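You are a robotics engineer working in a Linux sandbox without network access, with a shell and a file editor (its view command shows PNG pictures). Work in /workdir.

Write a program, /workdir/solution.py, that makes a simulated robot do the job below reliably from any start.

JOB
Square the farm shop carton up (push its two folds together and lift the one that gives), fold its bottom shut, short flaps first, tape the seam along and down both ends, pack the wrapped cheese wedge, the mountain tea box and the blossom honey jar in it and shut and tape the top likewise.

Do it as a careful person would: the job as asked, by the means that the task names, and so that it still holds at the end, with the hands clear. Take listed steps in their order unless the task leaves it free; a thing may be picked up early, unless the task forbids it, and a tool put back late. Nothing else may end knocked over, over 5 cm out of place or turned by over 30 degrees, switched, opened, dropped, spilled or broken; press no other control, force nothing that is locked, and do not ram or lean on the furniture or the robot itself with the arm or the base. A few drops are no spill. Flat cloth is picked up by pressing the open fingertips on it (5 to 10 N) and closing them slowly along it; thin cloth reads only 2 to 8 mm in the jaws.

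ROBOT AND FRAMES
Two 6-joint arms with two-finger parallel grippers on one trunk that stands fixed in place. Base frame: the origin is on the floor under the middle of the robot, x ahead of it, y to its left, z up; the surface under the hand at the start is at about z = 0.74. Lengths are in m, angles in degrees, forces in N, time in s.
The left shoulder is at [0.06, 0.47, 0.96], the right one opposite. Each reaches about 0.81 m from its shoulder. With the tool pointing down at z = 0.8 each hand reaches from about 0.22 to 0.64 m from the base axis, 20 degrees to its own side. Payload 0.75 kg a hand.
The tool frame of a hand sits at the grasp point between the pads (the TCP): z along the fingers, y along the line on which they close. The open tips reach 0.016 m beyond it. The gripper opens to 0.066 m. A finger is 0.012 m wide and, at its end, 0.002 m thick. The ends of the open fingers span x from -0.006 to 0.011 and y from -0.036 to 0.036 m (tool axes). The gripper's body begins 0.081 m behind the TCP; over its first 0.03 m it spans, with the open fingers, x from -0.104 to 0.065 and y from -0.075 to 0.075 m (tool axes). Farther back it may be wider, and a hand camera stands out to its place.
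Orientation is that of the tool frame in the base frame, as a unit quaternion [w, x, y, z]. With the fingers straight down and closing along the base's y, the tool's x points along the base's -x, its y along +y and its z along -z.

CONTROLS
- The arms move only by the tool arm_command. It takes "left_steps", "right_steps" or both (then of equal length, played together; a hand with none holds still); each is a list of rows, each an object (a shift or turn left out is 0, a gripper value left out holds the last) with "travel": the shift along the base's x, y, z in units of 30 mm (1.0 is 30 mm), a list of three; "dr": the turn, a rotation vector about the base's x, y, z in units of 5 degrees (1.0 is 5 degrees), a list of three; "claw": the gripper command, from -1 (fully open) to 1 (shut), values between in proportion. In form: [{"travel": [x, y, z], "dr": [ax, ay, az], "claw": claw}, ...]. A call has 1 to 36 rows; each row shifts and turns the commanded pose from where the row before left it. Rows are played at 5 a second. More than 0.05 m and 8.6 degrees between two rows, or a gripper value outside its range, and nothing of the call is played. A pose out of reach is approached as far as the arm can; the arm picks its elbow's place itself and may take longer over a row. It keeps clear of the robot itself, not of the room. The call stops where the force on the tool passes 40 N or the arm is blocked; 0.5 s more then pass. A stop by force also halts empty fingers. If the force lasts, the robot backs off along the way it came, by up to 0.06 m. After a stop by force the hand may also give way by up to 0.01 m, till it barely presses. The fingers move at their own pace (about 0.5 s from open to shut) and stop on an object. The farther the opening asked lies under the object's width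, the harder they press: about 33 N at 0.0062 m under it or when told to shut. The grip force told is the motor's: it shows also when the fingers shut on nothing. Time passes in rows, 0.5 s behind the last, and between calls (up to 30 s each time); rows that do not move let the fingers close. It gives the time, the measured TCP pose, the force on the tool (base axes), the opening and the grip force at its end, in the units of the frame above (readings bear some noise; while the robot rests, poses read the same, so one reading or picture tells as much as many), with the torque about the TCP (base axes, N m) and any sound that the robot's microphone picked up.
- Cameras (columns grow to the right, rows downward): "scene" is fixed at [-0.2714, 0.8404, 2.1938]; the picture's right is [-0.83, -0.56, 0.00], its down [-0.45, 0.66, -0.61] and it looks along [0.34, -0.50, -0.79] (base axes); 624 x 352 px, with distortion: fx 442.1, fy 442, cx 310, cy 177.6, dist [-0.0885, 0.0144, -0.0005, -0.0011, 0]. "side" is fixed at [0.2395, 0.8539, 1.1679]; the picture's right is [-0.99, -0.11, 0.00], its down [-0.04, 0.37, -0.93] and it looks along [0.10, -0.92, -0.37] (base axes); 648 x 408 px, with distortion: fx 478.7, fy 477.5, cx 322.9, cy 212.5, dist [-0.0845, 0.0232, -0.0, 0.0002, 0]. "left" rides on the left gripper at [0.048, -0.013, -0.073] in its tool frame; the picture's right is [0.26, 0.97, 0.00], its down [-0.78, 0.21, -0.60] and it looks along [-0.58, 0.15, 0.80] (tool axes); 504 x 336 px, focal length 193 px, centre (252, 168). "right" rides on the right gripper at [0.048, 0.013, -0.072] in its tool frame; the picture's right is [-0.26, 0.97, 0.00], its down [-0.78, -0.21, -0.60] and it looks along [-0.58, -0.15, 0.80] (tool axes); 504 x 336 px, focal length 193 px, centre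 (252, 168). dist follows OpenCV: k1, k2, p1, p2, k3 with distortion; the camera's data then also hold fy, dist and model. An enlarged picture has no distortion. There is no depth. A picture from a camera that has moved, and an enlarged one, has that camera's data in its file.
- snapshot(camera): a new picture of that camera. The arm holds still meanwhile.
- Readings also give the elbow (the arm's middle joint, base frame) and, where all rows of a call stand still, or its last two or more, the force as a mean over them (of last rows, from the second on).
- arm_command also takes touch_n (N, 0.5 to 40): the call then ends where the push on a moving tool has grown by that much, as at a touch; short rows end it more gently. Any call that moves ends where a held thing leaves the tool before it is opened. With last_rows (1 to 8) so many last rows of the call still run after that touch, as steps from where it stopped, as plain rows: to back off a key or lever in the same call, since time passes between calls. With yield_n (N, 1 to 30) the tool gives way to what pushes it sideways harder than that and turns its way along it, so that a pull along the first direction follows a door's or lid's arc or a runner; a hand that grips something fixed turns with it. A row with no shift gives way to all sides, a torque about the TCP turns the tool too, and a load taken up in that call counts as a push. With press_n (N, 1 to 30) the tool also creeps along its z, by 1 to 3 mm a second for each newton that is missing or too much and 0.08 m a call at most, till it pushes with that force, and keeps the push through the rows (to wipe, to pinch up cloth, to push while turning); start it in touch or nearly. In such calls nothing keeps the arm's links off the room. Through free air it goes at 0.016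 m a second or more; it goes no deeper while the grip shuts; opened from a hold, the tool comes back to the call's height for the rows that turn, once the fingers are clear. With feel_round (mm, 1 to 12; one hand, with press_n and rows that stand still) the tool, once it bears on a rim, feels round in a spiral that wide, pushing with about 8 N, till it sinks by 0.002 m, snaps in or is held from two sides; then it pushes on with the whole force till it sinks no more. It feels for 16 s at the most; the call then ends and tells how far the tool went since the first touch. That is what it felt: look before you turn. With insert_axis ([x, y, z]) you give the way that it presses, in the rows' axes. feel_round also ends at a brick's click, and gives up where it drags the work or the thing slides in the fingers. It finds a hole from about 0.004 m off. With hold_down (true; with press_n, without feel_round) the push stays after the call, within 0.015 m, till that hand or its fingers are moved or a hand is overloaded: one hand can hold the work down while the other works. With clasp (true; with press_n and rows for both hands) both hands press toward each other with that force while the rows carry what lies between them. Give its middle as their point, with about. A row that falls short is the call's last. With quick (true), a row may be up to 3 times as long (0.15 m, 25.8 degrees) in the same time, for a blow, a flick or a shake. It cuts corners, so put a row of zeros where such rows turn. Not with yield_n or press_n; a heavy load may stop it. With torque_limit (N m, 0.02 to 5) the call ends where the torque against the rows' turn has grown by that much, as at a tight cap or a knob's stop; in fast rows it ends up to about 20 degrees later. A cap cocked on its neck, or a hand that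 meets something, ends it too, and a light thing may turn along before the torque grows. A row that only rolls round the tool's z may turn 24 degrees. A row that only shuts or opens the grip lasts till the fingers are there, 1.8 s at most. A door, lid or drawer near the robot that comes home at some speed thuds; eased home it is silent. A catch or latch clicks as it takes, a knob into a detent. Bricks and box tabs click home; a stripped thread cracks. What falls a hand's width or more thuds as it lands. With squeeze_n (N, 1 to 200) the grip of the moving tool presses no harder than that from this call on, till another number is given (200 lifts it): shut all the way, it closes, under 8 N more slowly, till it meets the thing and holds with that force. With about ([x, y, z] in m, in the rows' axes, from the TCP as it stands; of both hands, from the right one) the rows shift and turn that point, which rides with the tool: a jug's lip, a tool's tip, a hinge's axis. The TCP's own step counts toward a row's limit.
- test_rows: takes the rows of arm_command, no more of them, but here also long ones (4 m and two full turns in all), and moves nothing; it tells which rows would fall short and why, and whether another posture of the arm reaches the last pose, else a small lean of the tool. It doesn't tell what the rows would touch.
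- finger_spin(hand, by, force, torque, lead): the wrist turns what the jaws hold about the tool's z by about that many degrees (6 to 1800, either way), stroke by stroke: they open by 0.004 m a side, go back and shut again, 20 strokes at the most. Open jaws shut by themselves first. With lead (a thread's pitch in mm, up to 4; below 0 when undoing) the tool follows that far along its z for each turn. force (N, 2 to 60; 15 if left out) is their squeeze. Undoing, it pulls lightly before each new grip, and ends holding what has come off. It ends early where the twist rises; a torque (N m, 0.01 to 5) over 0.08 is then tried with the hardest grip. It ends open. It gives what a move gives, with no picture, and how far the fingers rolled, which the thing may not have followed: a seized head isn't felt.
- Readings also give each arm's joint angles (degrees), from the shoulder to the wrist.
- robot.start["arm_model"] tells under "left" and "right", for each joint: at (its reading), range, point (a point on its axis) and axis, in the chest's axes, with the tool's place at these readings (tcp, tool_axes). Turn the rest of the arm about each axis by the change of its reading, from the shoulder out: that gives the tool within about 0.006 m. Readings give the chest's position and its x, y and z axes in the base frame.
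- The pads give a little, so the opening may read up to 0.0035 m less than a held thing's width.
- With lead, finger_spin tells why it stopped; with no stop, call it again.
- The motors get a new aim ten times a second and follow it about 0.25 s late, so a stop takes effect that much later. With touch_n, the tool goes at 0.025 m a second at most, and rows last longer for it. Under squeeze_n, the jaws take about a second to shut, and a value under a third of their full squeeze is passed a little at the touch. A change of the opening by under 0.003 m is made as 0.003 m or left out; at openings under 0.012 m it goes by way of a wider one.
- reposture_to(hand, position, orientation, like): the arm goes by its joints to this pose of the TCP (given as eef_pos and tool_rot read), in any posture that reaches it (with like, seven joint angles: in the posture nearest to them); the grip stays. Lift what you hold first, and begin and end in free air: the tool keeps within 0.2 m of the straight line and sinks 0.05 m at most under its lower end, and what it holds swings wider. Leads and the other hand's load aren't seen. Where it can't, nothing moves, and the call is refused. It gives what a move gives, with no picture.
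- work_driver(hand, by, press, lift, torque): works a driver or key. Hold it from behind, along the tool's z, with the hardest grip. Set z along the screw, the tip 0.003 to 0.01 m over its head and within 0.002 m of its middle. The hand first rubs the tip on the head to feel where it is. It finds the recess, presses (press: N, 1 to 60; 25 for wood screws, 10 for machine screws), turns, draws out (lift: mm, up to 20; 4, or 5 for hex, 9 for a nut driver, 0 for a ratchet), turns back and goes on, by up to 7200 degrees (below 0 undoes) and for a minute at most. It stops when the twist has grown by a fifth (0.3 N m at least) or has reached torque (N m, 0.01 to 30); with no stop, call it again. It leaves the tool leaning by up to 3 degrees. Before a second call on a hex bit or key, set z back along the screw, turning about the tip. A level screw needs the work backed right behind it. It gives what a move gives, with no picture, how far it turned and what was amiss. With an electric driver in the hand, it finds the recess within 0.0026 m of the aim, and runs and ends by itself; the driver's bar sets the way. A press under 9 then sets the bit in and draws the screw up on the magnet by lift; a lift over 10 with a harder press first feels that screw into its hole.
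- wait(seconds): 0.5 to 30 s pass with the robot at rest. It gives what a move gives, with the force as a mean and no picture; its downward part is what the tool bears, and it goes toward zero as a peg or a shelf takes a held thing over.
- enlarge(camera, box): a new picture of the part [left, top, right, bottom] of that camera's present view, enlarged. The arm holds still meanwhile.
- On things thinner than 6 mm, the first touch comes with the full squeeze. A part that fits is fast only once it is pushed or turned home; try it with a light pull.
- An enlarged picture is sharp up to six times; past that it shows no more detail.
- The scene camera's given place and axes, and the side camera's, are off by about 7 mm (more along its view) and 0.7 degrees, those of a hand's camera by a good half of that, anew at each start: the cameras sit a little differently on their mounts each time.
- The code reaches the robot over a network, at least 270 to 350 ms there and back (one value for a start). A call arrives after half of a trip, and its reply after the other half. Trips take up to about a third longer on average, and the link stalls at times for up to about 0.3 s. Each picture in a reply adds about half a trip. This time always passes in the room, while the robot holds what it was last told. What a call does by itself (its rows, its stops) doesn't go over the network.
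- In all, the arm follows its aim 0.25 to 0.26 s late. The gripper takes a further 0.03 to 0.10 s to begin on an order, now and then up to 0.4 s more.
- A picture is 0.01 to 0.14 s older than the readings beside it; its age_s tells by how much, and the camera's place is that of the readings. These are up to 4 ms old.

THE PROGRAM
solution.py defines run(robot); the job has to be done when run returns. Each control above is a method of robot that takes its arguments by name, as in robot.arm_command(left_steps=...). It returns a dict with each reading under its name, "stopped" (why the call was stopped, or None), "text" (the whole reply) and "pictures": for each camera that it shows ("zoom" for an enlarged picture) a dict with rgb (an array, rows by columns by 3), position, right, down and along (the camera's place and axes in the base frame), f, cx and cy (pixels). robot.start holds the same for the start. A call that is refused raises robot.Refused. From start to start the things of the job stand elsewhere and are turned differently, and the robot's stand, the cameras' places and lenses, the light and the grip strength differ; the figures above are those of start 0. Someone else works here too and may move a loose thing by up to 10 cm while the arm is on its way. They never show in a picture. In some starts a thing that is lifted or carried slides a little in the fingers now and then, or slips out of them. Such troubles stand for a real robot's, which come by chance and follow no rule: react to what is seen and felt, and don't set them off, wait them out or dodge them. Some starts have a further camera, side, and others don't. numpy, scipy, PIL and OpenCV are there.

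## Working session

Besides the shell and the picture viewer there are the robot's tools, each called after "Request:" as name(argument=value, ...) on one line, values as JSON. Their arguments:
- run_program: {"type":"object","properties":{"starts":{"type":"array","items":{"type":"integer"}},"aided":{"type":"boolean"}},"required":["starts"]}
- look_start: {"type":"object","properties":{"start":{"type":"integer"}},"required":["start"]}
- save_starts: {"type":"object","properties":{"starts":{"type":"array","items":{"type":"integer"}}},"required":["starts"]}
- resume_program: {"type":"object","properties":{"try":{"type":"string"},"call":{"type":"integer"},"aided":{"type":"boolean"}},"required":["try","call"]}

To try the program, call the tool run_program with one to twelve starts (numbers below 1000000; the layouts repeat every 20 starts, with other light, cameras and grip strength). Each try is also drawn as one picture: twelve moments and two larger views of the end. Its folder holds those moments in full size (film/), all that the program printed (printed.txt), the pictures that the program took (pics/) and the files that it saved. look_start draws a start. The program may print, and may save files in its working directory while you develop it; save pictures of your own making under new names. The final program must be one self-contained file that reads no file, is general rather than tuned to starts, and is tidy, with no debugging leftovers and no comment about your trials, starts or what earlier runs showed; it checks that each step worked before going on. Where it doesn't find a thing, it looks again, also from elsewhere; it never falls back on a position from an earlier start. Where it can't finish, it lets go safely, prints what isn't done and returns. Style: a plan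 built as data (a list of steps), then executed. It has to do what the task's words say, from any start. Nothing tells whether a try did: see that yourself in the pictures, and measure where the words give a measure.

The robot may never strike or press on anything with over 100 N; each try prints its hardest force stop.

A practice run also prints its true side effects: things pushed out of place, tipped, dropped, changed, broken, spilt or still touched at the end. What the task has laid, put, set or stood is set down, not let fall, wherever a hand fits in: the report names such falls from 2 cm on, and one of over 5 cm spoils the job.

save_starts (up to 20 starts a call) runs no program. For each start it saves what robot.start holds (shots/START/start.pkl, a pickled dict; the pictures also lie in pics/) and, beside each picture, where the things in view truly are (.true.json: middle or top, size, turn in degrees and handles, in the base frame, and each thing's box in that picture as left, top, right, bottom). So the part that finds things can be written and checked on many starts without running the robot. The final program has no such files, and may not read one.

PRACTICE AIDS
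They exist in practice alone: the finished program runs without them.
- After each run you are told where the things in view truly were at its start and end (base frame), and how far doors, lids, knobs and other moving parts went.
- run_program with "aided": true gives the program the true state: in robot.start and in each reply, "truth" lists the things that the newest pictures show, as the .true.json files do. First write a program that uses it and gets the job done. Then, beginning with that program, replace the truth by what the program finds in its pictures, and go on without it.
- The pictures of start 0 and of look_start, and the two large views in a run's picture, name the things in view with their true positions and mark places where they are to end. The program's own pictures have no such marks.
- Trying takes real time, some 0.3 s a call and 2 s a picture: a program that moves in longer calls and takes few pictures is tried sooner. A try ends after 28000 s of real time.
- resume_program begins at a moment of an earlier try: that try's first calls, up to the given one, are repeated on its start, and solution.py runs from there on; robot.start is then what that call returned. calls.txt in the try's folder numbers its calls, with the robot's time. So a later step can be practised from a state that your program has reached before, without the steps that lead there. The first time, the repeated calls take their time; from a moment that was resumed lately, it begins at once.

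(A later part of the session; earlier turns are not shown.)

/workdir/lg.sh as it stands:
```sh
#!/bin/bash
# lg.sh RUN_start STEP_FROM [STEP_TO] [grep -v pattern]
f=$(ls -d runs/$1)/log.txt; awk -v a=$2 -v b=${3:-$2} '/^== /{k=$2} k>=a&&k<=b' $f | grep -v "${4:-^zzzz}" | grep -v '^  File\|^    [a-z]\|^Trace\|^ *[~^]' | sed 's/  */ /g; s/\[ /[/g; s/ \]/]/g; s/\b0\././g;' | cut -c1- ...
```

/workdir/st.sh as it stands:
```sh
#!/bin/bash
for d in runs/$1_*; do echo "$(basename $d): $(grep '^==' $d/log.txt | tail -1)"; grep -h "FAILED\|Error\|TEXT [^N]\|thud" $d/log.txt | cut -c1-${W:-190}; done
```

Request:
run_program(starts=[111,101,102,103,106], aided=true)

```text
start 111: the program ran to its end; ended at 1498 s after 565 calls; force stops 0; side effects: none; picture: runs/109_start111/film.png
truly, at the start (base frame, m): farm shop carton middle [0.333, -0.182, 0.742], turned -89.0 degrees; wrapped cheese wedge middle [0.319, 0.059, 0.76], turned 24.0 degrees; farm shop carton inside top [0.288, -0.182, 0.818], turned -89.0 degrees; mountain tea box middle [0.519, 0.161, 0.76], turned -149.0 degrees; blossom honey jar middle [0.445, 0.037, 0.771], turned 46.0 degrees; farm shop carton back top flap middle [0.423, -0.331, 0.751], turned to 0.0 degrees (shut 90.0, open 0.0); farm shop carton back wall middle [0.334, -0.332, 0.751], turned to 178.0 degrees (shut 90.0, open 0.0); farm shop carton back bottom flap middle [0.245, -0.333, 0.751], turned to 0.0 degrees (shut 90.0, open 0.0); farm shop carton front top flap middle [0.422, -0.181, 0.742], turned to 0.0 degrees (shut 90.0, open 0.0); farm shop carton left top flap middle [0.417, -0.146, 0.748], turned to 0.0 degrees (shut 90.0, open 0.0); farm shop carton left wall middle [0.332, -0.147, 0.748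], turned to 2.0 degrees (shut 90.0, open 0.0); farm shop carton front bottom flap middle [0.244, -0.183, 0.742], turned to 0.0 degrees (shut 90.0, open 0.0); farm shop carton left bottom flap middle [0.247, -0.147, 0.748], turned to 0.0 degrees (shut 90.0, open 0.0); leaflet middle [0.749, -0.212, 0.873], turned -107.0 degrees; red tape gun middle [0.574, -0.607, 0.769], turned 18.0 degrees
truly, at the end (base frame, m): farm shop carton middle [0.36, -0.078, 0.792], turned 165.0 degrees; wrapped cheese wedge middle [0.438, -0.027, 0.767], turned -104.0 degrees; farm shop carton inside top [0.379, -0.004, 0.748], turned 165.0 degrees; mountain tea box middle [0.313, 0.009, 0.767], turned 81.0 degrees; blossom honey jar middle [0.375, -0.008, 0.775], turned 26.0 degrees; farm shop carton front top flap middle [0.37, -0.041, 0.843], turned to 90.3 degrees (shut 90.0, open 0.0)
truly, parts that move: farm shop carton back top flap turns from 90 (shut) to 0 (open) degrees: 0 at the start, -66.5 to 90.3 on the way, 90.3 at the end; farm shop carton back wall turns from 90 (shut) to 0 (open) degrees: 178 at the start, 45 to 178 on the way, 87.6 at the end; farm shop carton back bottom flap turns from 90 (shut) to 0 (open) degrees: 0 at the start, 0 to 90.5 on the way, 90 at the end; farm shop carton front top flap turns from 90 (shut) to 0 (open) degrees: 0 at the start, -61.8 to 90.3 on the way, 90.3 at the end; farm shop carton left top flap turns from 90 (shut) to 0 (open) degrees: 0 at the start, 0 to 131.9 on the way, 90 at the end; farm shop carton left wall turns from 90 (shut) to 0 (open) degrees: 2 at the start, 2 to 135 on the way, 92.4 at the end; farm shop carton front bottom flap turns from 90 (shut) to 0 (open) degrees: 0 at the start, -0.5 to 90.4 on the way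, 90 at the end; farm shop carton left bottom flap turns from 90 (shut) to 0 (open) degrees: 0 at the start, 0 to 154.8 on the way, 89.7 at the end
The carton is packed and taped.
calls 565

start 101: the program ran to its end; ended at 1659 s after 629 calls; force stops 1, the hardest at 40 N; side effects: none; picture: runs/109_start101/film.png
truly, at the start (base frame, m): wrapped cheese wedge middle [0.312, 0.008, 0.76], turned -160.0 degrees; farm shop carton inside top [0.302, -0.307, 0.818], turned -94.0 degrees; mountain tea box middle [0.404, -0.127, 0.76], turned 22.0 degrees; blossom honey jar middle [0.57, -0.028, 0.771], turned 46.0 degrees; farm shop carton back wall middle [0.335, -0.46, 0.751], turned to 178.0 degrees (shut 90.0, open 0.0); farm shop carton back bottom flap middle [0.247, -0.454, 0.751], turned to 0.0 degrees (shut 90.0, open 0.0); farm shop carton right bottom flap middle [0.248, -0.489, 0.744], turned to -0.0 degrees (shut 90.0, open 0.0); farm shop carton right wall middle [0.333, -0.495, 0.744], turned to 2.0 degrees (shut 90.0, open 0.0); farm shop carton front bottom flap middle [0.258, -0.304, 0.742], turned to 0.0 degrees (shut 90.0, open 0.0); farm shop carton left bottom flap middle [0.264, -0.269, 0.748], turned to 0.0 degrees (shut 90.0, open 0.0); farm shop carton left wall middle [0.349, -0.276, 0.748], turned to 2.0 degrees (shut 90.0, open 0.0); farm shop carton back top flap middle [0.424, -0.467, 0.751], turned to 0.0 degrees (shut 90.0, open 0.0); farm shop carton right top flap middle [0.417, -0.502, 0.744], turned to -0.0 degrees (shut 90.0, open 0.0); farm shop carton front top flap middle [0.435, -0.317, 0.742], turned to 0.0 degrees (shut 90.0, open 0.0); farm shop carton left top flap middle [0.434, -0.282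, 0.748], turned to 0.0 degrees (shut 90.0, open 0.0); red tape gun middle [0.44, -0.674, 0.769], turned -5.0 degrees
truly, at the end (base frame, m): farm shop carton middle [0.343, -0.073, 0.792], turned 161.0 degrees; wrapped cheese wedge middle [0.429, -0.027, 0.767], turned -108.0 degrees; farm shop carton inside top [0.368, 0.0, 0.748], turned 161.0 degrees; mountain tea box middle [0.305, 0.02, 0.767], turned -109.0 degrees; blossom honey jar middle [0.367, 0.0, 0.774], turned 29.0 degrees; red tape gun middle [0.447, -0.675, 0.769], turned -3.0 degrees; farm shop carton front top flap middle [0.356, -0.036, 0.843], turned to 90.3 degrees (shut 90.0, open 0.0)
truly, parts that move: farm shop carton back wall turns from 90 (shut) to 0 (open) degrees: 178 at the start, 45 to 178 on the way, 88.2 at the end; farm shop carton back bottom flap turns from 90 (shut) to 0 (open) degrees: 0 at the start, 0 to 90.4 on the way, 90 at the end; farm shop carton right bottom flap turns from 90 (shut) to 0 (open) degrees: -0 at the start, -0 to 152.9 on the way, 89.7 at the end; farm shop carton right wall turns from 90 (shut) to 0 (open) degrees: 2 at the start, 2 to 135 on the way, 91.8 at the end; farm shop carton front bottom flap turns from 90 (shut) to 0 (open) degrees: 0 at the start, -0.2 to 90.4 on the way, 90 at the end; farm shop carton left bottom flap turns from 90 (shut) to 0 (open) degrees: 0 at the start, 0 to 152.4 on the way, 89.7 at the end; farm shop carton left wall turns from 90 (shut) to 0 (open) degrees: 2 at the start, 2 to 135 on the way, 91.8 at the end; farm shop carton back top flap turns from 90 (shut) to 0 (open) degrees: 0 at the start, -67.3 to 90.3 on the way, 90.3 at the end
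Could not set the goods aside: an arm was stopped on its way.
The carton is packed and taped.
calls 629

start 102: the program ran to its end; ended at 1423 s after 492 calls; force stops 2, the hardest at 40 N; side effects: none; picture: runs/109_start102/film.png
truly, at the start (base frame, m): farm shop carton middle [0.465, -0.086, 0.742], turned -98.0 degrees; wrapped cheese wedge middle [0.246, 0.128, 0.76], turned 143.0 degrees; farm shop carton inside top [0.421, -0.08, 0.818], turned -98.0 degrees; mountain tea box middle [0.388, 0.207, 0.76], turned -94.0 degrees; blossom honey jar middle [0.464, 0.077, 0.771], turned 82.0 degrees; farm shop carton left bottom flap middle [0.385, -0.039, 0.748], turned to 0.0 degrees (shut 90.0, open 0.0); farm shop carton front bottom flap middle [0.377, -0.074, 0.742], turned to 0.0 degrees (shut 90.0, open 0.0); farm shop carton back bottom flap middle [0.357, -0.222, 0.751], turned to 0.0 degrees (shut 90.0, open 0.0); farm shop carton left wall middle [0.469, -0.051, 0.748], turned to 2.0 degrees (shut 90.0, open 0.0); farm shop carton right bottom flap middle [0.356, -0.257, 0.744], turned to -0.0 degrees (shut 90.0, open 0.0); farm shop carton back wall middle [0.445, -0.234, 0.751], turned to 178.0 degrees (shut 90.0, open 0.0); farm shop carton left top flap middle [0.554, -0.062, 0.748], turned to 0.0 degrees (shut 90.0, open 0.0); farm shop carton right wall middle [0.44, -0.269, 0.744], turned to 2.0 degrees (shut 90.0, open 0.0); farm shop carton front top flap middle [0.553, -0.097, 0.742], turned to 0.0 degrees (shut 90.0, open 0.0); farm shop carton back top flap middle [0.533, -0.246, 0.751], turned to 0.0 degrees (shut 90.0, open 0.0)
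truly, at the end (base frame, m): farm shop carton middle [0.327, -0.07, 0.866], turned -9.0 degrees; wrapped cheese wedge middle [0.574, 0.258, 0.76], turned 0.0 degrees; farm shop carton inside top [0.338, 0.006, 0.911], turned -9.0 degrees; mountain tea box middle [0.572, 0.168, 0.76], turned -180.0 degrees; blossom honey jar middle [0.244, 0.215, 0.771], turned 79.0 degrees; farm shop carton back bottom flap middle [0.343, 0.052, 0.94], turned to 53.4 degrees (shut 90.0, open 0.0); farm shop carton front bottom flap middle [0.331, -0.039, 0.94], turned to 53.4 degrees (shut 90.0, open 0.0); farm shop carton left bottom flap middle [0.264, 0.018, 0.91], turned to 94.6 degrees (shut 90.0, open 0.0); red tape gun middle [0.392, -0.523, 0.769], turned 21.0 degrees; farm shop carton right bottom flap middle [0.41, -0.005, 0.91], turned to 95.6 degrees (shut 90.0, open 0.0); farm shop carton back wall middle [0.347, 0.083, 0.866], turned to 89.2 degrees (shut 90.0, open 0.0); farm shop carton left wall middle [0.226, 0.023, 0.866], turned to 90.8 degrees (shut 90.0, open 0.0); farm shop carton back top flap middle [0.347, 0.082, 0.778], turned to 1.4 degrees (shut 90.0, open 0.0); farm shop carton left top flap middle [0.226, 0.023, 0.782], turned to -0.0 degrees (shut 90.0, open 0.0); farm shop carton right top flap middle [0.448, -0.01, 0.782], turned to 0.0 degrees (shut 90.0, open 0.0); farm shop carton front top flap middle [0.327, -0.07, 0.778], turned to -0.1 degrees (shut 90.0, open 0.0)
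truly, parts that move: farm shop carton left bottom flap turns from 90 (shut) to 0 (open) degrees: 0 at the start, 0 to 155.7 on the way, 94.6 at the end; farm shop carton front bottom flap turns from 90 (shut) to 0 (open) degrees: 0 at the start, -0.3 to 90.5 on the way, 53.4 at the end; farm shop carton back bottom flap turns from 90 (shut) to 0 (open) degrees: 0 at the start, 0 to 90.5 on the way, 53.4 at the end; farm shop carton left wall turns from 90 (shut) to 0 (open) degrees: 2 at the start, 2 to 135 on the way, 90.8 at the end; farm shop carton right bottom flap turns from 90 (shut) to 0 (open) degrees: -0 at the start, -0 to 157.8 on the way, 95.6 at the end; farm shop carton back wall turns from 90 (shut) to 0 (open) degrees: 178 at the start, 45 to 178 on the way, 89.2 at the end; farm shop carton left top flap turns from 90 (shut) to 0 (open) degrees: 0 at the start, 0 to 0 on the way, -0 at the end; farm shop carton right wall turns from 90 (shut) to 0 (open) degrees: 2 at the start, 2 to 135 on the way, 90.8 at the end
Could not take the tape gun: the tape gun could not be picked up.
Could not take the tape gun: the tape gun could not be picked up.
Could not take the tape gun: the tape gun is not in the hand as it should be.
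Not done: take the tape gun; tape the bottom's far end; tape the bottom's seam and near end; put the tape gun back; check the tape gun's place; check the bottom's tape; turn the carton upright; spread the top's long flaps; pack the cheese wedge; pack the tea box; pack the honey jar; fold the top's short flaps; have the carton at the work place; fold the top's long flaps; take the tape gun; tape the top's far end; tape the top's seam and near end; put the tape gun back; check the tape gun's place; check the top's tape.
calls 492

start 103: the program ran to its end; ended at 1702 s after 624 calls; force stops 0; side effects: none; picture: runs/109_start103/film.png
truly, at the start (base frame, m): farm shop carton middle [0.387, -0.204, 0.742], turned -103.0 degrees; wrapped cheese wedge middle [0.381, 0.008, 0.76], turned -59.0 degrees; farm shop carton inside top [0.343, -0.194, 0.818], turned -103.0 degrees; mountain tea box middle [0.609, 0.056, 0.76], turned 54.0 degrees; blossom honey jar middle [0.504, 0.012, 0.771], turned -97.0 degrees; farm shop carton back wall middle [0.353, -0.35, 0.751], turned to 178.0 degrees (shut 90.0, open 0.0); farm shop carton left bottom flap middle [0.312, -0.151, 0.748], turned to 0.0 degrees (shut 90.0, open 0.0); farm shop carton left wall middle [0.395, -0.17, 0.748], turned to 2.0 degrees (shut 90.0, open 0.0); farm shop carton back bottom flap middle [0.266, -0.33, 0.751], turned to 0.0 degrees (shut 90.0, open 0.0); farm shop carton front bottom flap middle [0.3, -0.184, 0.742], turned to 0.0 degrees (shut 90.0, open 0.0); farm shop carton back top flap middle [0.439, -0.37, 0.751], turned to 0.0 degrees (shut 90.0, open 0.0); farm shop carton right wall middle [0.345, -0.385, 0.744], turned to 2.0 degrees (shut 90.0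, open 0.0); farm shop carton front top flap middle [0.473, -0.224, 0.742], turned to 0.0 degrees (shut 90.0, open 0.0); farm shop carton left top flap middle [0.477, -0.189, 0.748], turned to 0.0 degrees (shut 90.0, open 0.0); farm shop carton right bottom flap middle [0.262, -0.365, 0.744], turned to -0.0 degrees (shut 90.0, open 0.0); farm shop carton right top flap middle [0.428, -0.404, 0.744], turned to -0.0 degrees (shut 90.0, open 0.0)
truly, at the end (base frame, m): farm shop carton middle [0.343, -0.077, 0.792], turned 165.0 degrees; wrapped cheese wedge middle [0.418, -0.026, 0.767], turned -104.0 degrees; farm shop carton inside top [0.363, -0.003, 0.748], turned 165.0 degrees; mountain tea box middle [0.293, 0.013, 0.767], turned -104.0 degrees; blossom honey jar middle [0.363, -0.003, 0.775], turned -86.0 degrees; red tape gun middle [0.396, -0.621, 0.769], turned 9.0 degrees; farm shop carton front top flap middle [0.353, -0.04, 0.843], turned to 90.3 degrees (shut 90.0, open 0.0); farm shop carton back wall middle [0.388, 0.07, 0.792], turned to 87.6 degrees (shut 90.0, open 0.0); farm shop carton back top flap middle [0.379, 0.033, 0.843], turned to 90.3 degrees (shut 90.0, open 0.0)
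truly, parts that move: farm shop carton back wall turns from 90 (shut) to 0 (open) degrees: 178 at the start, 45 to 178 on the way, 87.6 at the end; farm shop carton left bottom flap turns from 90 (shut) to 0 (open) degrees: 0 at the start, 0 to 154.7 on the way, 89.7 at the end; farm shop carton left wall turns from 90 (shut) to 0 (open) degrees: 2 at the start, 2 to 135 on the way, 92.4 at the end; farm shop carton back bottom flap turns from 90 (shut) to 0 (open) degrees: 0 at the start, 0 to 90.5 on the way, 90 at the end; farm shop carton front bottom flap turns from 90 (shut) to 0 (open) degrees: 0 at the start, -1.4 to 90.4 on the way, 90 at the end; farm shop carton back top flap turns from 90 (shut) to 0 (open) degrees: 0 at the start, -67 to 90.3 on the way, 90.3 at the end; farm shop carton right wall turns from 90 (shut) to 0 (open) degrees: 2 at the start, 2 to 135 on the way, 92.4 at the end; farm shop carton front top flap turns from 90 (shut) to 0 (open) degrees: 0 at the start, -59.4 to 90.3 on the way, 90.3 at the end
The carton is packed and taped.
calls 624

start 106: the program ran to its end; ended at 1777 s after 665 calls; force stops 1, the hardest at 42 N; side effects: none; picture: runs/109_start106/film.png
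truly, at the start (base frame, m): farm shop carton middle [0.48, -0.076, 0.742], turned -110.0 degrees; wrapped cheese wedge middle [0.348, 0.385, 0.76], turned 157.0 degrees; farm shop carton inside top [0.439, -0.061, 0.818], turned -110.0 degrees; mountain tea box middle [0.502, 0.229, 0.76], turned 86.0 degrees; blossom honey jar middle [0.304, 0.189, 0.771], turned 35.0 degrees; farm shop carton front bottom flap middle [0.397, -0.046, 0.742], turned to 0.0 degrees (shut 90.0, open 0.0); farm shop carton back bottom flap middle [0.346, -0.187, 0.751], turned to 0.0 degrees (shut 90.0, open 0.0); farm shop carton left bottom flap middle [0.413, -0.014, 0.748], turned to 0.0 degrees (shut 90.0, open 0.0); farm shop carton right bottom flap middle [0.338, -0.221, 0.744], turned to -0.0 degrees (shut 90.0, open 0.0); farm shop carton back wall middle [0.429, -0.217, 0.751], turned to 178.0 degrees (shut 90.0, open 0.0); farm shop carton left wall middle [0.492, -0.043, 0.748], turned to 2.0 degrees (shut 90.0, open 0.0); farm shop carton front top flap middle [0.564, -0.106, 0.742], turned to 0.0 degrees (shut 90.0, open 0.0); farm shop carton back top flap middle [0.513, -0.247, 0.751], turned to 0.0 degrees (shut 90.0, open 0.0); farm shop carton left top flap middle [0.572, -0.072, 0.748], turned to 0.0 degrees (shut 90.0, open 0.0); red tape gun middle [0.346, -0.431, 0.769], turned 15.0 degrees; leaflet middle [0.745, 0.009, 0.873], turned -94.0 degrees
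truly, at the end (base frame, m): farm shop carton middle [0.351, -0.092, 0.792], turned 165.0 degrees; wrapped cheese wedge middle [0.433, -0.039, 0.767], turned 76.0 degrees; farm shop carton inside top [0.371, -0.018, 0.748], turned 165.0 degrees; mountain tea box middle [0.31, -0.003, 0.767], turned 77.0 degrees; blossom honey jar middle [0.372, -0.022, 0.774], turned -40.0 degrees; red tape gun middle [0.353, -0.417, 0.769], turned 18.0 degrees; farm shop carton front top flap middle [0.361, -0.055, 0.843], turned to 90.0 degrees (shut 90.0, open 0.0)
truly, parts that move: farm shop carton front bottom flap turns from 90 (shut) to 0 (open) degrees: 0 at the start, -0.4 to 90.4 on the way, 90 at the end; farm shop carton back bottom flap turns from 90 (shut) to 0 (open) degrees: 0 at the start, 0 to 90.4 on the way, 90 at the end; farm shop carton left bottom flap turns from 90 (shut) to 0 (open) degrees: 0 at the start, 0 to 148.3 on the way, 89.7 at the end; farm shop carton right bottom flap turns from 90 (shut) to 0 (open) degrees: -0 at the start, -0 to 154.7 on the way, 89.7 at the end; farm shop carton back wall turns from 90 (shut) to 0 (open) degrees: 178 at the start, 45 to 178 on the way, 88 at the end; farm shop carton left wall turns from 90 (shut) to 0 (open) degrees: 2 at the start, 2 to 135 on the way, 92 at the end; farm shop carton front top flap turns from 90 (shut) to 0 (open) degrees: 0 at the start, -63.6 to 90.3 on the way, 90 at the end; farm shop carton back top flap turns from 90 (shut) to 0 (open) degrees: 0 at the start, -63.7 to 90.3 on the way, 88.7 at the end
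The carton is packed and taped.
calls 665
```

```bash
cd /workdir; ./st.sh 109; W=170 ./lg.sh 109_start102 9 9 | head -75
```

```text
109_start101: == 28 check the top's tape (call 616)
   c82 TEXT stopped in row 6 (left hand): the force on the tool passed its limit at 40 N (the readings are from after the stop); the commanded pose is now the measured one {}
   FAILED c82 an arm was stopped on its way ['make_room:1306', 'set_aside:1297', 'lift_good:1199']
109_start102: == 9 take the tape gun (call 410)
   FAILED c273 the tape gun could not be picked up ['take_gun:1876', 'lift_gun:1850', 'grip_gun:1844']
   c365 TEXT stopped in row 5 (right hand): the force on the tool passed its limit at 40 N (the readings are from after the stop); the commanded pose is now the measured one {}
   c376 TEXT stopped in row 5 (right hand): the force on the tool passed its limit at 40 N (the readings are from after the stop); the commanded pose is now the measured one {}
   FAILED c394 the tape gun could not be picked up ['take_gun:1876', 'lift_gun:1850', 'grip_gun:1844']
   FAILED c469 the tape gun is not in the hand as it should be ['take_gun:1880', 'measure_gun:1911']
109_start103: == 28 check the top's tape (call 611)
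109_start106: == 28 check the top's tape (call 652)
   c490 TEXT stopped in row 3 (right hand): the force on the tool passed its limit at 42 N (the readings are from after the stop); the commanded pose is now the measured one {}
109_start111: == 28 check the top's tape (call 552)
== 9 take the tape gun (call 164)
 c165 r [.298 -.419 1.061] e [-1.6 .7 .5] [.4 -.6 -.5] F [6 2 4] w .066 q [14 -22 113 -6 89 1]
 c166 r [.274 -.455 1.077] e [.6 .3 1.1] [.2 . .2] F [7 1 3] w .066 q [19 -30 116 -20 92 16]
 search c167 tape gun [.41 -.492 23.303] true []
 c168 r [.318 -.437 1.037] e [.3 -.5 -2.9] [-.3 .4 .3] F [-5 -1 0] w .066 q [20 -20 117 -20 82 20]
 search c169 tape gun [.411 -.493 23.286] true []
 c170 r [.346 -.548 .883] e [-.2 1.7 -.6] [.1 .3 -.6] F [2 -1 4] w .066 q [-13 -1 128 -6 53 141]
 search c171 tape gun [.408 -.491 23.431] true ([.378, -.516, .769], 23.0, 0)
 c172 r [.342 -.547 .819] e [-1.9 .9 -.2] [-.1 . -.6] F [1 -1 4] w .066 q [-13 8 133 -7 39 141]
 search c173 tape gun [.408 -.49 23.518] true ([.378, -.516, .769], 23.0, 0)
 c174 r [.342 -.547 .788] e [-1.9 .4 -.5] [-.1 . .1] F [1 0 4] w .066 q [-13 14 134 -7 33 140]
 c175 r [.344 -.548 .762] e [-.2 -. 2.9] [. -.2 .3] F [0 -2 14] w .066 q [-13 19 134 -6 27 140]
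 c178 r [.346 -.547 .883] e [2.1 .9 -.5] [.1 -.5 .3] F [0 0 -6] w .0657 q [-13 -1 128 -6 52 140]
 c179 r [.274 -.458 1.078] e [.8 -1.9 2.] [.2 -.1 .1] F [6 1 3] w .0657 q [18 -30 116 -20 92 16]
 search c180 tape gun [.412 -.493 22.864] true []
 c181 r [.322 -.437 1.04] e [2.6 -.6 .4] [. -. .1] F [-5 -2 -3] w .0657 q [20 -20 116 -20 82 19]
 search c182 tape gun [.412 -.493 22.781] true []
 c183 r [.345 -.549 .883] e [-2.5 .5 -1.3] [-.2 .2 -.4] F [2 -1 3] w .0657 q [-13 -1 128 -7 53 142]
 search c184 tape gun [.41 -.491 22.932] true ([.38, -.516, .769], 23.0, 0)
 c185 r [.345 -.548 .819] e [-.1 -.2 .2] [.1 -.1 .] F [3 0 4] w .0657 q [-13 8 132 -6 39 140]
 search c186 tape gun [.41 -.491 22.966] true ([.38, -.516, .769], 23.0, 0)
 c187 r [.345 -.547 .79] e [-.9 .7 .6] [. -.1 -.1] F [2 -1 4] w .0657 q [-13 14 133 -6 33 141]
 c188 r [.344 -.547 .762] e [-1.2 .6 2.6] [.1 .2 .7] F [0 0 17] w .066 q [-13 19 133 -7 28 140]
 c191 r [.345 -.546 .882] e [-.9 1.3 -1.7] [. .3 .1] F [-1 0 -5] w .0657 q [-12 -1 128 -7 53 141]
 c192 r [.274 -.458 1.078] e [1.5 -2.1 2.] [.2 -.3 .4] F [5 1 3] w .0657 q [18 -30 116 -20 91 15]
 search c193 tape gun [.413 -.492 23.875] true []
 c194 r [.321 -.436 1.039] e [.7 .2 -.7] [. .3 .1] F [-5 -2 -4] w .0657 q [20 -20 116 -20 83 20]
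 search c195 tape gun [.414 -.492 23.907] true []
 c196 r [.35 -.55 .886] e [-.1 -.6 1.7] [-.1 . -.4] F [2 0 4] w .0657 q [-13 0 127 -7 54 140]
 search c197 tape gun [.411 -.49 23.979] true ([.381, -.516, .769], 24.0, 0)
 c198 r [.345 -.55 .818] e [-2.2 -2.1 -.8] [-.1 .2 -.3] F [1 -1 3] w .0657 q [-13 9 132 -7 40 140]
 search c199 tape gun [.411 -.49 23.912] true ([.381, -.516, .769], 24.0, 0)
 c200 r [.347 -.548 .788] e [-.2 -.1 -.7] [-.2 -.1 -.1] F [2 0 3] w .0657 q [-13 14 133 -7 33 140]
 c201 r [.347 -.547 .762] e [-.9 .9 3.1] [-.1 -.2 .1] F [0 -2 21] w .0657 q [-12 19 133 -7 28 140]
 c204 r [.348 -.545 .883] e [.8 2.7 -.6] [.3 -.2 .4] F [0 0 -6] w .066 q [-12 -1 128 -6 53 140]
 c205 r [.273 -.457 1.077] e [.3 -1.3 1.] [-. -.2 -.] F [5 1 3] w .066 q [19 -30 117 -20 91 16]
 search c206 tape gun [.414 -.492 23.118] true []
 c207 r [.324 -.435 1.039] e [2.1 .9 -.3] [.1 .1 .1] F [-5 -2 -4] w .066 q [20 -19 115 -20 82 20]
 search c208 tape gun [.415 -.493 23.11] true []
 c209 r [.348 -.548 .884] e [-2.1 1.2 -.4] [-. .1 -.2] F [2 0 4] w .066 q [-13 0 127 -7 53 141]
 search c210 tape gun [.412 -.491 23.263] true ([.382, -.516, .769], 23.0, 0)
 c211 r [.347 -.548 .82] e [-1. -.6 1.4] [-.1 . -.3] F [2 0 4] w .066 q [-13 8 132 -7 40 141]
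 search c212 tape gun [.412 -.49 23.201] true ([.382, -.516, .769], 23.0, 0)
 c213 r [.347 -.546 .789] e [-.7 .7 .1] [-.1 .2 -.1] F [1 -1 3] w .066 q [-12 14 132 -7 34 141]
 c214 r [.347 -.546 .762] e [-.5 .6 2.9] [-. -.2 .1] F [-1 0 19] w .066 q [-12 19 133 -7 28 141]
 c217 r [.348 -.547 .882] e [.1 -.3 -1.9] [. -.4 .4] F [1 0 -7] w .0657 q [-13 -1 128 -6 52 140]
 c218 r [.274 -.457 1.078] e [.7 -1.6 1.9] [.1 -.2 .3] F [5 1 3] w .0657 q [18 -30 116 -20 91 16]
 search c219 tape gun [.416 -.492 22.622] true []
 c220 r [.325 -.437 1.039] e [1.7 -.5 -.6] [-. .2 .3] F [-6 -2 -3] w .0657 q [20 -19 115 -20 82 19]
 search c221 tape gun [.416 -.493 22.455] true []
 c222 r [.35 -.549 .883] e [-1.2 . -.9] [-. .4 -.3] F [2 0 4] w .0657 q [-13 0 127 -7 54 142]
 search c223 tape gun [.414 -.491 22.733] true ([.383, -.516, .769], 23.0, 0)
 c224 r [.347 -.548 .818] e [-2.3 -.2 -1.5] [-.1 -.2 -.3] F [2 0 3] w .0657 q [-13 9 132 -7 39 141]
 search c225 tape gun [.414 -.49 22.814] true ([.383, -.516, .769], 23.0, 0)
 c226 r [.348 -.548 .788] e [-.5 -.6 -.7] [-. -.1 -.3] F [2 -1 5] w .0657 q [-13 14 132 -7 33 141]
 c227 r [.349 -.547 .762] e [-.1 -.1 3.1] [. -. -.2] F [-1 -1 19] w .066 q [-12 19 132 -7 28 141]
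 c230 r [.351 -.545 .886] e [1.9 1.6 1.6] [.3 .1 .5] F [-1 1 -6] w .066 q [-12 0 127 -6 54 141]
 c231 r [.273 -.456 1.077] e [.3 -.5 1.3] [.1 -.3 .2] F [5 1 3] w .066 q [19 -30 117 -20 91 16]
 search c232 tape gun [.417 -.492 22.388] true []
 c233 r [.328 -.438 1.038] e [2.8 -1.7 -1.5] [.1 .1 .] F [-6 -2 -3] w .066 q [19 -19 115 -20 82 19]
 search c234 tape gun [.418 -.493 22.302] true []
 c235 r [.35 -.548 .884] e [-2.5 .5 .1] [-.3 .4 -.5] F [2 -1 4] w .066 q [-12 0 127 -7 54 142]
 search c236 tape gun [.416 -.491 22.55] true ([.385, -.516, .769], 23.0, 0)
 c237 r [.35 -.547 .819] e [-.4 -.1 -.4] [-.2 -.2 -.] F [2 0 3] w .066 q [-12 9 131 -7 39 142]
 search c238 tape gun [.416 -.491 22.421] true ([.385, -.516, .769], 23.0, 0)
 c239 r [.35 -.547 .789] e [-.1 .4 .5] [. -.1 -.] F [4 -1 4] w .066 q [-12 14 132 -6 34 142]
 c240 r [.35 -.546 .762] e [-.8 1.1 3.1] [. -.2 .3] F [0 0 15] w .066 q [-12 19 132 -6 28 141]
 c243 r [.35 -.545 .882] e [-.4 2.3 -1.5] [.2 .1 .1] F [0 0 -6] w .0657 q [-12 0 127 -6 53 142]
 c244 r [.274 -.458 1.079] e [1.4 -2.1 3.] [.2 -.4 .2] F [6 2 3] w .0657 q [18 -30 116 -20 91 16]
 search c245 tape gun [.419 -.493 21.874] true []
 c246 r [.327 -.436 1.04] e [.8 1.3 .2] [-.1 .2 .2] F [-6 -2 -3] w .0657 q [20 -19 115 -20 82 19]
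 search c247 tape gun [.419 -.494 21.739] true []
 c248 r [.352 -.55 .884] e [-1.2 -.6 -.1] [-.3 -.1 -.4] F [1 0 4] w .0657 q [-13 0 127 -7 53 143]
 search c249 tape gun [.417 -.492 22.011] true ([.386, -.517, .769], 22.0, 0)
 c250 r [.35 -.547 .818] e [-1.1 -.3 -.9] [-.1 .2 -.2] F [2 0 4] w .0657 q [-12 9 131 -7 40 142]
```

```bash
cd /workdir && W=170 ./lg.sh 109_start102 0 0 | grep -A1 " cal " | tail -6; W=170 ./lg.sh 109_start102 9 9 | grep -v "search" | awk '/c35[0-9]/{p=1} p' | grep -v "^ c[0-9]* r \[.[23][0-9]* -.4[0-9]* 1.0" | head -70
```

```text
 cal [.458 -.157 -7.964] support .94 [.9 .9 .9 .9 .8 .8 .8 .9 .8 .9 .9 .8 .9 .9 .9 .8 .9 .9] 
 [-1.3 .2 -.3 3. -2. 1.] [-2.2 .4 -.2 6.5 .1 1.4]
 c351 r [.361 -.547 .789] e [-.4 . .2] [-.1 .2 .] F [2 -1 3] w .066 q [-12 16 129 -7 35 144]
 c352 r [.361 -.547 .762] e [-1. .1 3.] [-. -.1 .2] F [-2 0 16] w .066 q [-12 20 130 -7 29 143]
 c355 r [.364 -.546 .885] e [2.4 1.2 1.2] [.2 -.5 .5] F [-1 0 -6] w .066 q [-12 2 124 -6 54 143]
 c360 r [.364 -.55 .883] e [-2.1 .8 -1.1] [.1 .4 -.3] F [2 -1 4] w .066 q [-12 2 124 -7 54 143]
 c362 r [.363 -.55 .819] e [-.5 -.6 .2] [-.2 . -.2] F [1 -1 4] w .066 q [-12 11 128 -7 41 143]
 c364 r [.362 -.548 .789] e [-1.9 .2 .5] [-.1 .1 .1] F [2 -1 4] w .066 q [-12 16 129 -7 35 143]
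 c365 TEXT stopped in row 5 (right hand): the force on the tool passed its limit at 40 N (the readings are from after the stop); the commanded pose is now the measured on
 c365 r [.363 -.548 .762] e [. . .] [. . .] F [-1 0 1] w .0657 q [-12 21 129 -6 30 143]
 c366 r [.364 -.549 .885] e [.5 -.8 .7] [-.3 -.6 .7] F [0 0 -5] w .066 q [-12 2 124 -7 53 142]
 c371 r [.365 -.551 .883] e [-1. -.4 -.8] [-.3 -.9 -.4] F [2 0 4] w .066 q [-12 2 124 -7 53 143]
 c373 r [.363 -.549 .819] e [-.8 .1 -.4] [-.3 -.4 -.1] F [2 0 5] w .066 q [-12 11 129 -7 40 143]
 c375 r [.363 -.548 .789] e [-1.2 .9 -.4] [-.3 -.4 -.] F [1 -1 4] w .066 q [-12 16 130 -7 34 144]
 c376 TEXT stopped in row 5 (right hand): the force on the tool passed its limit at 40 N (the readings are from after the stop); the commanded pose is now the measured on
 c376 r [.363 -.548 .762] e [. . .] [. . .] F [-1 0 1] w .0657 q [-12 21 130 -6 30 143]
 c377 r [.367 -.551 .885] e [2.9 -2.3 1.4] [-.4 -.4 1.] F [0 0 -6] w .066 q [-12 2 124 -7 54 142]
 c382 r [.365 -.549 .884] e [-1.4 2.1 .1] [-.5 -1. -.4] F [2 0 4] w .066 q [-12 1 125 -7 53 144]
 c384 r [.363 -.549 .819] e [-1.2 .6 -.4] [-.4 -.4 -.1] F [3 -1 4] w .066 q [-12 11 129 -7 40 143]
 c386 r [.364 -.549 .789] e [-.2 .4 .5] [-.3 -.4 .1] F [2 0 4] w .066 q [-12 16 129 -7 34 143]
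 c387 r [.363 -.549 .762] e [-.5 .5 3.] [. -.4 .5] F [0 0 14] w .066 q [-12 21 130 -6 29 142]
 c390 r [.366 -.548 .884] e [2.3 .7 -.4] [.2 -.5 .3] F [0 -1 -5] w .066 q [-12 2 124 -6 53 142]
 FAILED c394 the tape gun could not be picked up ['take_gun:1876', 'lift_gun:1850', 'grip_gun:1844']
 -> make_safe c394
 c398 l [.268 .022 1.055] e [-.3 -10.4 21.9] [-2.1 -2.2 -1.8] F [0 -2 -5] w .0601 q [-76 12 84 31 68 -70]
 c398 r [.338 -.433 1.147] e [.6 1.7 -1.4] [.1 .6 .2] F [-6 -2 -6] w .066 q [20 -15 91 -20 103 14]
 c399 l [.3 .413 1.087] e [.1 -6.9 26.7] [-2.9 -2.1 .1] F [7 -2 4] w .066 q [-10 -23 108 -5 95 -3]
 -> look_again c399
 c400 l [.333 .124 1.166] e [1.6 -5.3 10.4] [-1.7 2.1 -.6] F [-8 8 -9] w .066 q [-45 10 58 -15 99 11]
 c400 r [.33 -.189 1.152] e [.3 1. -3.4] [-1.5 .4 .3] F [-6 -6 -8] w .066 q [43 -1 75 4 93 -20]
 TRUE c402 [.347 .002 .866] hd -11.1 Zz -1.00 th 90 bbf=53 fbf=53 lbf=95 rbf=96
 carton [.35 .004 -11.097 90.04 53.106 81.671 53.679 80.45] support [.89]
== 9 take the tape gun (call 410)
 c416 r [.362 -.55 .884] e [-4.7 1. -.5] [-.9 -1.3 -.2] F [1 0 4] w .0653 q [-12 1 126 -7 52 144]
 c418 r [.363 -.549 .819] e [-1.4 .9 .4] [-.3 -1. -.3] F [3 -1 3] w .0653 q [-12 10 129 -7 40 144]
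 c420 r [.364 -.549 .789] e [.1 .3 -.1] [-.2 -.6 .1] F [2 -1 4] w .0653 q [-12 16 129 -7 34 143]
 c421 r [.364 -.549 .762] e [-.4 .1 3.] [-. -.3 .4] F [-2 -1 20] w .0657 q [-12 21 129 -6 30 143]
 c424 r [.366 -.549 .885] e [1.9 .5 .8] [. -. .1] F [0 0 -5] w .066 q [-12 2 124 -6 54 143]
 c429 r [.368 -.55 .884] e [.5 -.1 -.4] [-1.1 -1.2 -.4] F [2 1 4] w .066 q [-12 2 124 -8 52 146]
 c431 r [.361 -.548 .818] e [-3.4 1. -1.3] [-.3 -.4 -.2] F [1 0 4] w .066 q [-12 11 129 -7 40 145]
 c433 r [.364 -.548 .789] e [-.9 .4 .2] [-.2 -.3 -.3] F [2 -1 4] w .066 q [-12 16 129 -7 35 145]
 c434 r [.365 -.547 .762] e [-.1 .5 3.3] [-.2 -.6 .5] F [1 -1 15] w .066 q [-12 21 130 -7 29 144]
 c437 r [.365 -.547 .884] e [-.5 1.4 .1] [.1 -.5 .5] F [-1 0 -6] w .066 q [-12 2 124 -6 53 144]
 c442 r [.364 -.549 .882] e [-2.5 1.8 -1.6] [-.7 -.8 -.3] F [1 -1 4] w .066 q [-12 2 125 -7 52 145]
 c444 r [.366 -.549 .819] e [.9 .5 -.] [-.5 -.5 -.3] F [2 0 4] w .066 q [-12 11 128 -7 40 145]
 c446 r [.365 -.549 .789] e [-.5 -.3 .] [-.4 -.4 -.1] F [2 -1 3] w .066 q [-12 16 129 -7 34 145]
 c447 r [.365 -.549 .762] e [-.1 .7 3.2] [-.1 -.5 -.1] F [-2 0 18] w .066 q [-12 21 129 -7 29 144]
 c450 r [.366 -.548 .883] e [1. .7 -.5] [.2 -.4 .3] F [-1 0 -6] w .066 q [-12 2 124 -6 54 144]
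 c455 r [.366 -.549 .884] e [-1.8 1.4 .3] [-.9 -.4 -.5] F [2 0 3] w .066 q [-12 2 124 -8 53 146]
 c457 r [.364 -.549 .819] e [-1.3 .4 -.3] [-.4 -.6 -.1] F [3 0 3] w .066 q [-12 11 128 -7 40 145]
 c459 r [.364 -.549 .788] e [-2.4 .1 -1.4] [-.2 -.2 -.2] F [-1 0 3] w .066 q [-12 16 129 -7 34 145]
 c460 r [.363 -.548 .759] e [-3.4 .9 -.3] [.1 .4 -.4] F [-6 1 12] w .0653 q [-12 21 129 -7 30 145]
 c462 r [.437 -.525 .91] e [.2 -1.2 -3.5] [-. .4 .8] F [-10 1 -5] w .0211 q [-6 11 106 -7 63 150]
 c464 r [.439 -.523 .941] e [2.1 .5 -4.7] [-. .3 .7] F [1 0 -11] M [-.2 . .] w .0205 q [-6 8 103 -7 69 150]
 c466 r [.372 -.388 .948] e [2.5 1.9 -1.7] [.1 1.6 .5] F [10 4 -4] M [.3 .3 -.] w .0205 q [17 -2 114 -6 69 -78]
 c467 r [.474 .035 1.142] e [1.6 2.6 -2.4] [-.3 1.6 .9] F [-13 -15 -14] M [.4 -.1 .] w .0205 q [50 39 27 3 68 -38]
 FAILED c469 the tape gun is not in the hand as it should be ['take_gun:1880', 'measure_gun:1911']
 -> make_safe c469
 c472 l [.263 .026 1.032] e [-1.1 -. -1.3] [1. -1.3 -2.9] F [1 -1 -6] w .0601 q [-77 14 84 32 72 -74]
 c472 r [.43 -.025 1.234] e [8. 4.2 -10.3] [-1.4 1.7 .8] F [3 4 -8] M [.3 -. .] w .0205 q [49 28 27 3 80 -36]
 c473 l [.299 .42 1.064] e [-1. .2 3.7] [-.3 -1.1 -1.2] F [6 -2 4] w .066 q [-11 -23 112 -3 92 -2]
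 -> return_gun c473
 c474 r [.443 -.432 .951] e [3.3 -1.9 1.1] [.8 1.3 .3] F [2 1 0] M [.1 . .] w .0205 q [8 9 101 -6 72 -27]
 c475 r [.424 -.529 .945] e [.4 -.6 -1.3] [-.4 .4 .7] F [-9 1 -6] M [-.2 .1 -.] w .0205 q [-6 6 106 -7 69 150]
 c476 r [.36 -.552 .804] e [2. -.3 .5] [-.3 -.5 1.] F [1 0 2] M [-.2 .1 .1] w .0205 q [-13 13 130 -7 37 143]
 c477 r [.354 -.553 .788] e [1.1 .9 -1.1] [-.3 -.2 1.1] F [-2 1 1] w .0205 q [-13 15 131 -7 34 143]
 c478 r [.354 -.554 .781] e [.8 -.2 -.8] [-.2 -.3 1.2] F [1 0 2] w .0205 q [-13 16 131 -7 32 142]
 c479 r [.353 -.554 .774] e [.5 -.7 -.4] [-.2 -.3 1.3] F [1 0 5] w .0205 q [-14 18 131 -7 31 142]
 c480 r [.354 -.555 .768] e [.9 -1.1 .2] [-.3 -.3 1.3] F [-1 0 5] w .0205 q [-14 19 131 -7 30 142]
 c481 r [.353 -.555 .761] e [-.2 -1.3 .4] [. -.1 .8] F [-2 0 8] w .0195 q [-14 20 131 -6 28 142]
 c483 r [.355 -.555 .882] e [1.9 -1. -1.7] [-.2 -.4 1.] F [0 0 -6] w .066 q [-14 1 126 -7 53 142]
 c485 l [.297 .422 1.063] e [-3.2 2. 2.8] [-.4 -.8 -.9] F [-1 0 1] w .066 q [-10 -23 112 -3 92 -2]
```

```bash
cd /workdir && W=170 ./lg.sh 109_start101 1 1 | grep -B9 -A4 "c82 TEXT"; echo; W=170 ./lg.sh 109_start106 0 28 | grep -B9 -A8 "c490 TEXT"; sed -n 145,275p src/d2_goods.py
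```

```text
 c71 l [.575 .258 .776] e [1.8 -1.9 4.6] [-.3 -.7 .2] F [-5 2 2] w .041 q [-24 44 81 11 41 -35]
 c73 l [.54 .258 .891] e [-2.2 -2.5 -1.2] [.1 .3 -.] F [6 -2 -5] w .0659 q [-26 28 84 9 54 -33]
 search c74 cheese wedge [.579 .259 .776] true ([.577, .267, .76], 1.0, 0)
 c75 l [.535 .029 .889] e [4.4 -1.1 3.6] [-.3 -1. .1] F [-3 3 2] w .0659 q [-37 40 74 -37 28 48]
 search c76 honey jar [.567 -.033 -.099] true ([.57, -.028, .771], 46.0, 0)
 c77 l [.545 .005 .834] e [.1 1.2 1.3] [-.2 -. -.1] F [-9 7 3] w .0659 q [-38 50 66 -37 27 47]
 search c78 honey jar [.567 -.035 .071] true ([.57, -.028, .771], 46.0, 0)
 c79 l [.557 -.016 .812] e [.5 .3 .9] [.1 .1 .1] F [-13 10 3] w .0659 q [-39 57 56 -32 29 41]
 c80 l [.566 -.036 .791] e [-1.1 -1.1 1.1] [. -.1 -.] F [-15 11 5] w .0659 q [-40 64 45 -28 31 36]
 c82 TEXT stopped in row 6 (left hand): the force on the tool passed its limit at 40 N (the readings are from after the stop); the commanded pose is now the measured one 
 c82 l [.545 -.003 .792] e [. . .] [. . .] F [-12 10 1] w .0425 q [-39 56 60 -31 30 40]
 FAILED c82 an arm was stopped on its way ['make_room:1306', 'set_aside:1297', 'lift_good:1199']
 -> make_safe c82
 c85 l [.542 .011 .977] e [6.4 -4. -1.4] [-. -.3 .5] F [3 -3 -8] w .0425 q [-38 41 53 -19 50 26]

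 c480 r [.501 -.011 1.07] e [3. -1. -.3] [1.3 -.3 -.2] F [4 3 1] M [-. .5 .] w .0216 q [43 26 64 9 42 -31]
 -> return_gun c482
 c483 r [.442 -.432 .948] e [3.2 -2. -2.4] [.9 -.8 -.1] F [1 1 0] M [.1 .1 -.] w .0216 q [4 8 102 3 70 -22]
 c484 r [.368 -.431 .943] e [1.7 -1.5 -3.1] [-.2 .5 .5] F [-8 -1 -6] M [-.3 .4 .1] w .0216 q [6 -4 118 2 68 168]
 c485 r [.304 -.458 .806] e [2.8 -1.6 3.2] [-. -.2 -.1] F [2 1 2] M [-.1 -.1 .] w .0218 q [1 3 143 2 34 164]
 c486 r [.298 -.459 .789] e [2.2 -.3 -.] [-.1 .1 -.1] F [3 0 1] w .0216 q [1 6 144 2 30 164]
 c487 r [.297 -.459 .782] e [.9 -.4 .3] [-.1 .4 -.1] F [2 0 3] w .0216 q [1 8 145 2 29 164]
 c488 r [.297 -.46 .775] e [.6 -1.3 .4] [-.1 .5 .] F [0 1 3] w .0216 q [1 10 145 2 27 164]
 c489 r [.297 -.46 .771] e [1. -1.5 3.9] [-.1 .3 -.1] F [-4 -1 28] w .0216 q [1 10 145 2 26 164]
 c490 TEXT stopped in row 3 (right hand): the force on the tool passed its limit at 42 N (the readings are from after the stop); the commanded pose is now the measured on
 c490 r [.299 -.459 .769] e [. . .] [. . .] F [2 -1 4] w .0216 q [1 11 145 2 25 163]
 c492 r [.296 -.457 .884] e [-.3 1.2 -.2] [.2 .1 -.3] F [0 0 -5] w .066 q [1 -12 139 2 54 164]
 c494 r [.304 -.42 1.061] e [4. -.3 1.] [-.3 1. .1] F [-5 -2 -4] w .066 q [10 -20 111 2 92 5]
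 c495 r [.274 -.458 1.078] e [1.4 -1.8 1.5] [-.1 . .1] F [6 0 3] w .066 q [14 -30 116 -12 93 20]
 search c496 tape gun [.372 -.4 21.934] true []
 c497 r [.363 -.413 .998] e [.6 -.2 -.9] [-.1 .4 .1] F [-6 -2 -1] w .066 q [8 -3 106 3 86 13]
 search c498 tape gun [.373 -.4 21.948] true []
 c500 r [.305 -.455 .883] e [-2.1 -. -1.1] [.2 -.5 -.3] F [0 0 4] w .066 q [2 -10 138 2 53 165]

    fit = max((fit_outline([view], shape, guess, spread, (30, 15, 7, 3)) for guess in guesses),
              key=lambda fit: fit.matched.sum())
    if fit.support < 0.24:
        raise Failed(f"the {job.held.thing.name} is not in the hand as it should be")
    return fit.values


def measure_held(job):
    """Renews the pose in the hand of one of the goods, as it may have slid."""
    def pose(droop, x, y, z):
        return Pose(vec(x, y, z), ry(-droop)) @ job.held.pose

    droop, x, _, z = fit_held(job, job.held.thing.parts, pose, block((0, -8, 8), [0], [0], [0]),
                              (5, 0.01, 0.0015, 0.005))
    job.held.pose = pose(droop, x, 0, np.clip(z / 2, -0.002, 0.008))


def lift_good(job, side, thing, grip):
    if not pick_up(job, side, thing, grip, 15, headroom(job)):
        return False
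    arm = job.rig[side]
    pose, arm.load = arm.aim.but(opening=None), (0.15, np.zeros(3))
    job.rig.move({side: pose + Z * 0.025}, {side: hover(pose)}, step=0.02, free=0)
    return True


def set_down(job, goal):
    """Sets the held one of the goods on the table, and looks where it has come to stand."""
    rig, held = job.rig, job.held
    side, thing = held.side, held.thing
    rig.travel({side: hover(table_frame(goal) @ held.pose.inverted)}, above=headroom(job))
    measure_held(job)
    pose = table_frame(goal) @ held.pose.inverted
    rig.move({side: pose + Z * 0.025}, rest=1)
    rig.move({side: pose}, step=0.007, rest=2, free=0)
    let_go(job)
    rig.move({side: pose.back(0.04)}, {side: hover(pose)}, rest=1)
    seen = search([rig.look(side)], thing, goal)
    if seen is None:
        find(job, thing)
    else:
        job.places[thing] = seen


def can_move(job, thing, place):
    return any(next(ways_to_move(job, side, thing, place), None) for side in SIDES)


def slide_box(job, thing):
    """Draws a box that no hand can grip to where one can, with the fingertips on its top."""
    rig, place = job.rig, job.places[thing]
    top = vec(place[0], place[1], TABLE + thing.room[2])
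    for yaw, tilt, side in itertools.product((0, 45, -45, 90, -90), (25, 35, 45, 55), SIDES):
        toward = heading(top - SHOULDER[side])
        touch = tips_at(top, leaning(toward, tilt, toward + yaw), vec(0.008, 0, 0.016), opening=0.015)
        if not reachable(side, touch, touch + Z * 0.04) or not is_clear(job, thing, touch.place(HAND_POINTS), 0.004):
            continue
        for length, way in itertools.product((0.05, 0.08, 0.11), (180, 150, 210, 120, 240, 90, 270, 60, 30)):
            shift = length * vec(cos(way), sin(way), 0)
            swept = np.concatenate([thing.footprint(place + shift * k / 4) for k in range(1, 5)])
            if (is_clear(job, thing, np.r_[swept, (touch + shift).place(HAND_POINTS)], 0.004)
                    and reachable(side, touch + shift)
                    and all(can_move(job, thing, place + shift * k) for k in (0.8, 1))):
                rig.travel({side: touch + Z * 0.04}, above=headroom(job))
                pressed = (touch + Z * -0.003).but(push=Z * -5)
                rig.move({side: touch + Z * 0.008}, {side: pressed}, {side: pressed + shift},
                         {side: touch + shift + Z * 0.05}, step=0.008, free=0)
                rig.travel({side: PARK[side]}, above=headroom(job))
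                find(job, thing)
                return True
    return False


def stand_jar_up(job):
    """Turns the fallen jar upright in a leaning hand. Where no hand can lean that way, it is first
    laid down elsewhere."""
    def ways(place, kind, within):
        for side, grip in itertools.product(SIDES, grips(LYING_JAR, (45, 35, 55, -35, -25, 0, 15))):
            if can_hold(job, side, LYING_JAR, place, grip):
                goals = (np.r_[spot, yaw] for spot in [*RELAYS, *SHELF] for yaw in YAWS)
                yield from ((side, grip, kind, within, goal) for goal in goals
                            if is_clear(job, LYING_JAR, kind.footprint(goal), 0.028)
                            and can_hold(job, side, kind, goal, within.inverted @ grip))

    place = job.places[LYING_JAR]
    relays = (way for way in ways(place, LYING_JAR, Pose(np.zeros(3), np.eye(3)))
              if next(ways(way[-1], JAR, JAR_LAID), None))
    side, grip, kind, within, goal = next(itertools.chain(ways(place, JAR, JAR_LAID), relays), [None] * 5)
    if not side:
        raise Failed("no hand can get at the fallen jar")
    job.rig.travel(PARK, above=headroom(job))
    if lift_good(job, side, LYING_JAR, grip):
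        job.held = Held(side, kind, job.held.pose @ within, goal)
        set_down(job, goal)
    job.rig.travel(PARK, above=headroom(job))


def set_aside(job, things):
    """Brings goods to where the left hand can fetch them, and where they leave room for the carton."""
    rig = job.rig

    def ready(thing):
        place = job.places[thing]
        return (job.carton or out_of_the_way(thing, place, 0.012)) and packing_grip(job, thing, place)

    for _ in range(15):
        if LYING_JAR in job.places:
            stand_jar_up(job)
            continue
        waiting = [thing for thing in things if not ready(thing)]
        if not waiting:
            return
        relays = (("right", thing, *way) for thing in waiting
                  for way in ways_to_move(job, "right", thing, job.places[thing]))
        side, thing, grip, goal = next(itertools.chain(shelving(job, waiting), relays), [None] * 4)
        if side != "left":
            rig.travel(PARK, above=headroom(job))
        if not side:
            if not any(slide_box(job, thing) for thing in waiting if thing is not JAR):
                raise Failed("no hand can get at the " + waiting[0].name)
        elif lift_good(job, side, thing, grip):
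            set_down(job, goal)
        if side == "right":
            rig.travel({side: PARK[side]}, above=headroom(job))
    raise Failed("the goods could not be set aside")


def make_room(job):
    find(job, *GOODS)
    set_aside(job, GOODS)
```

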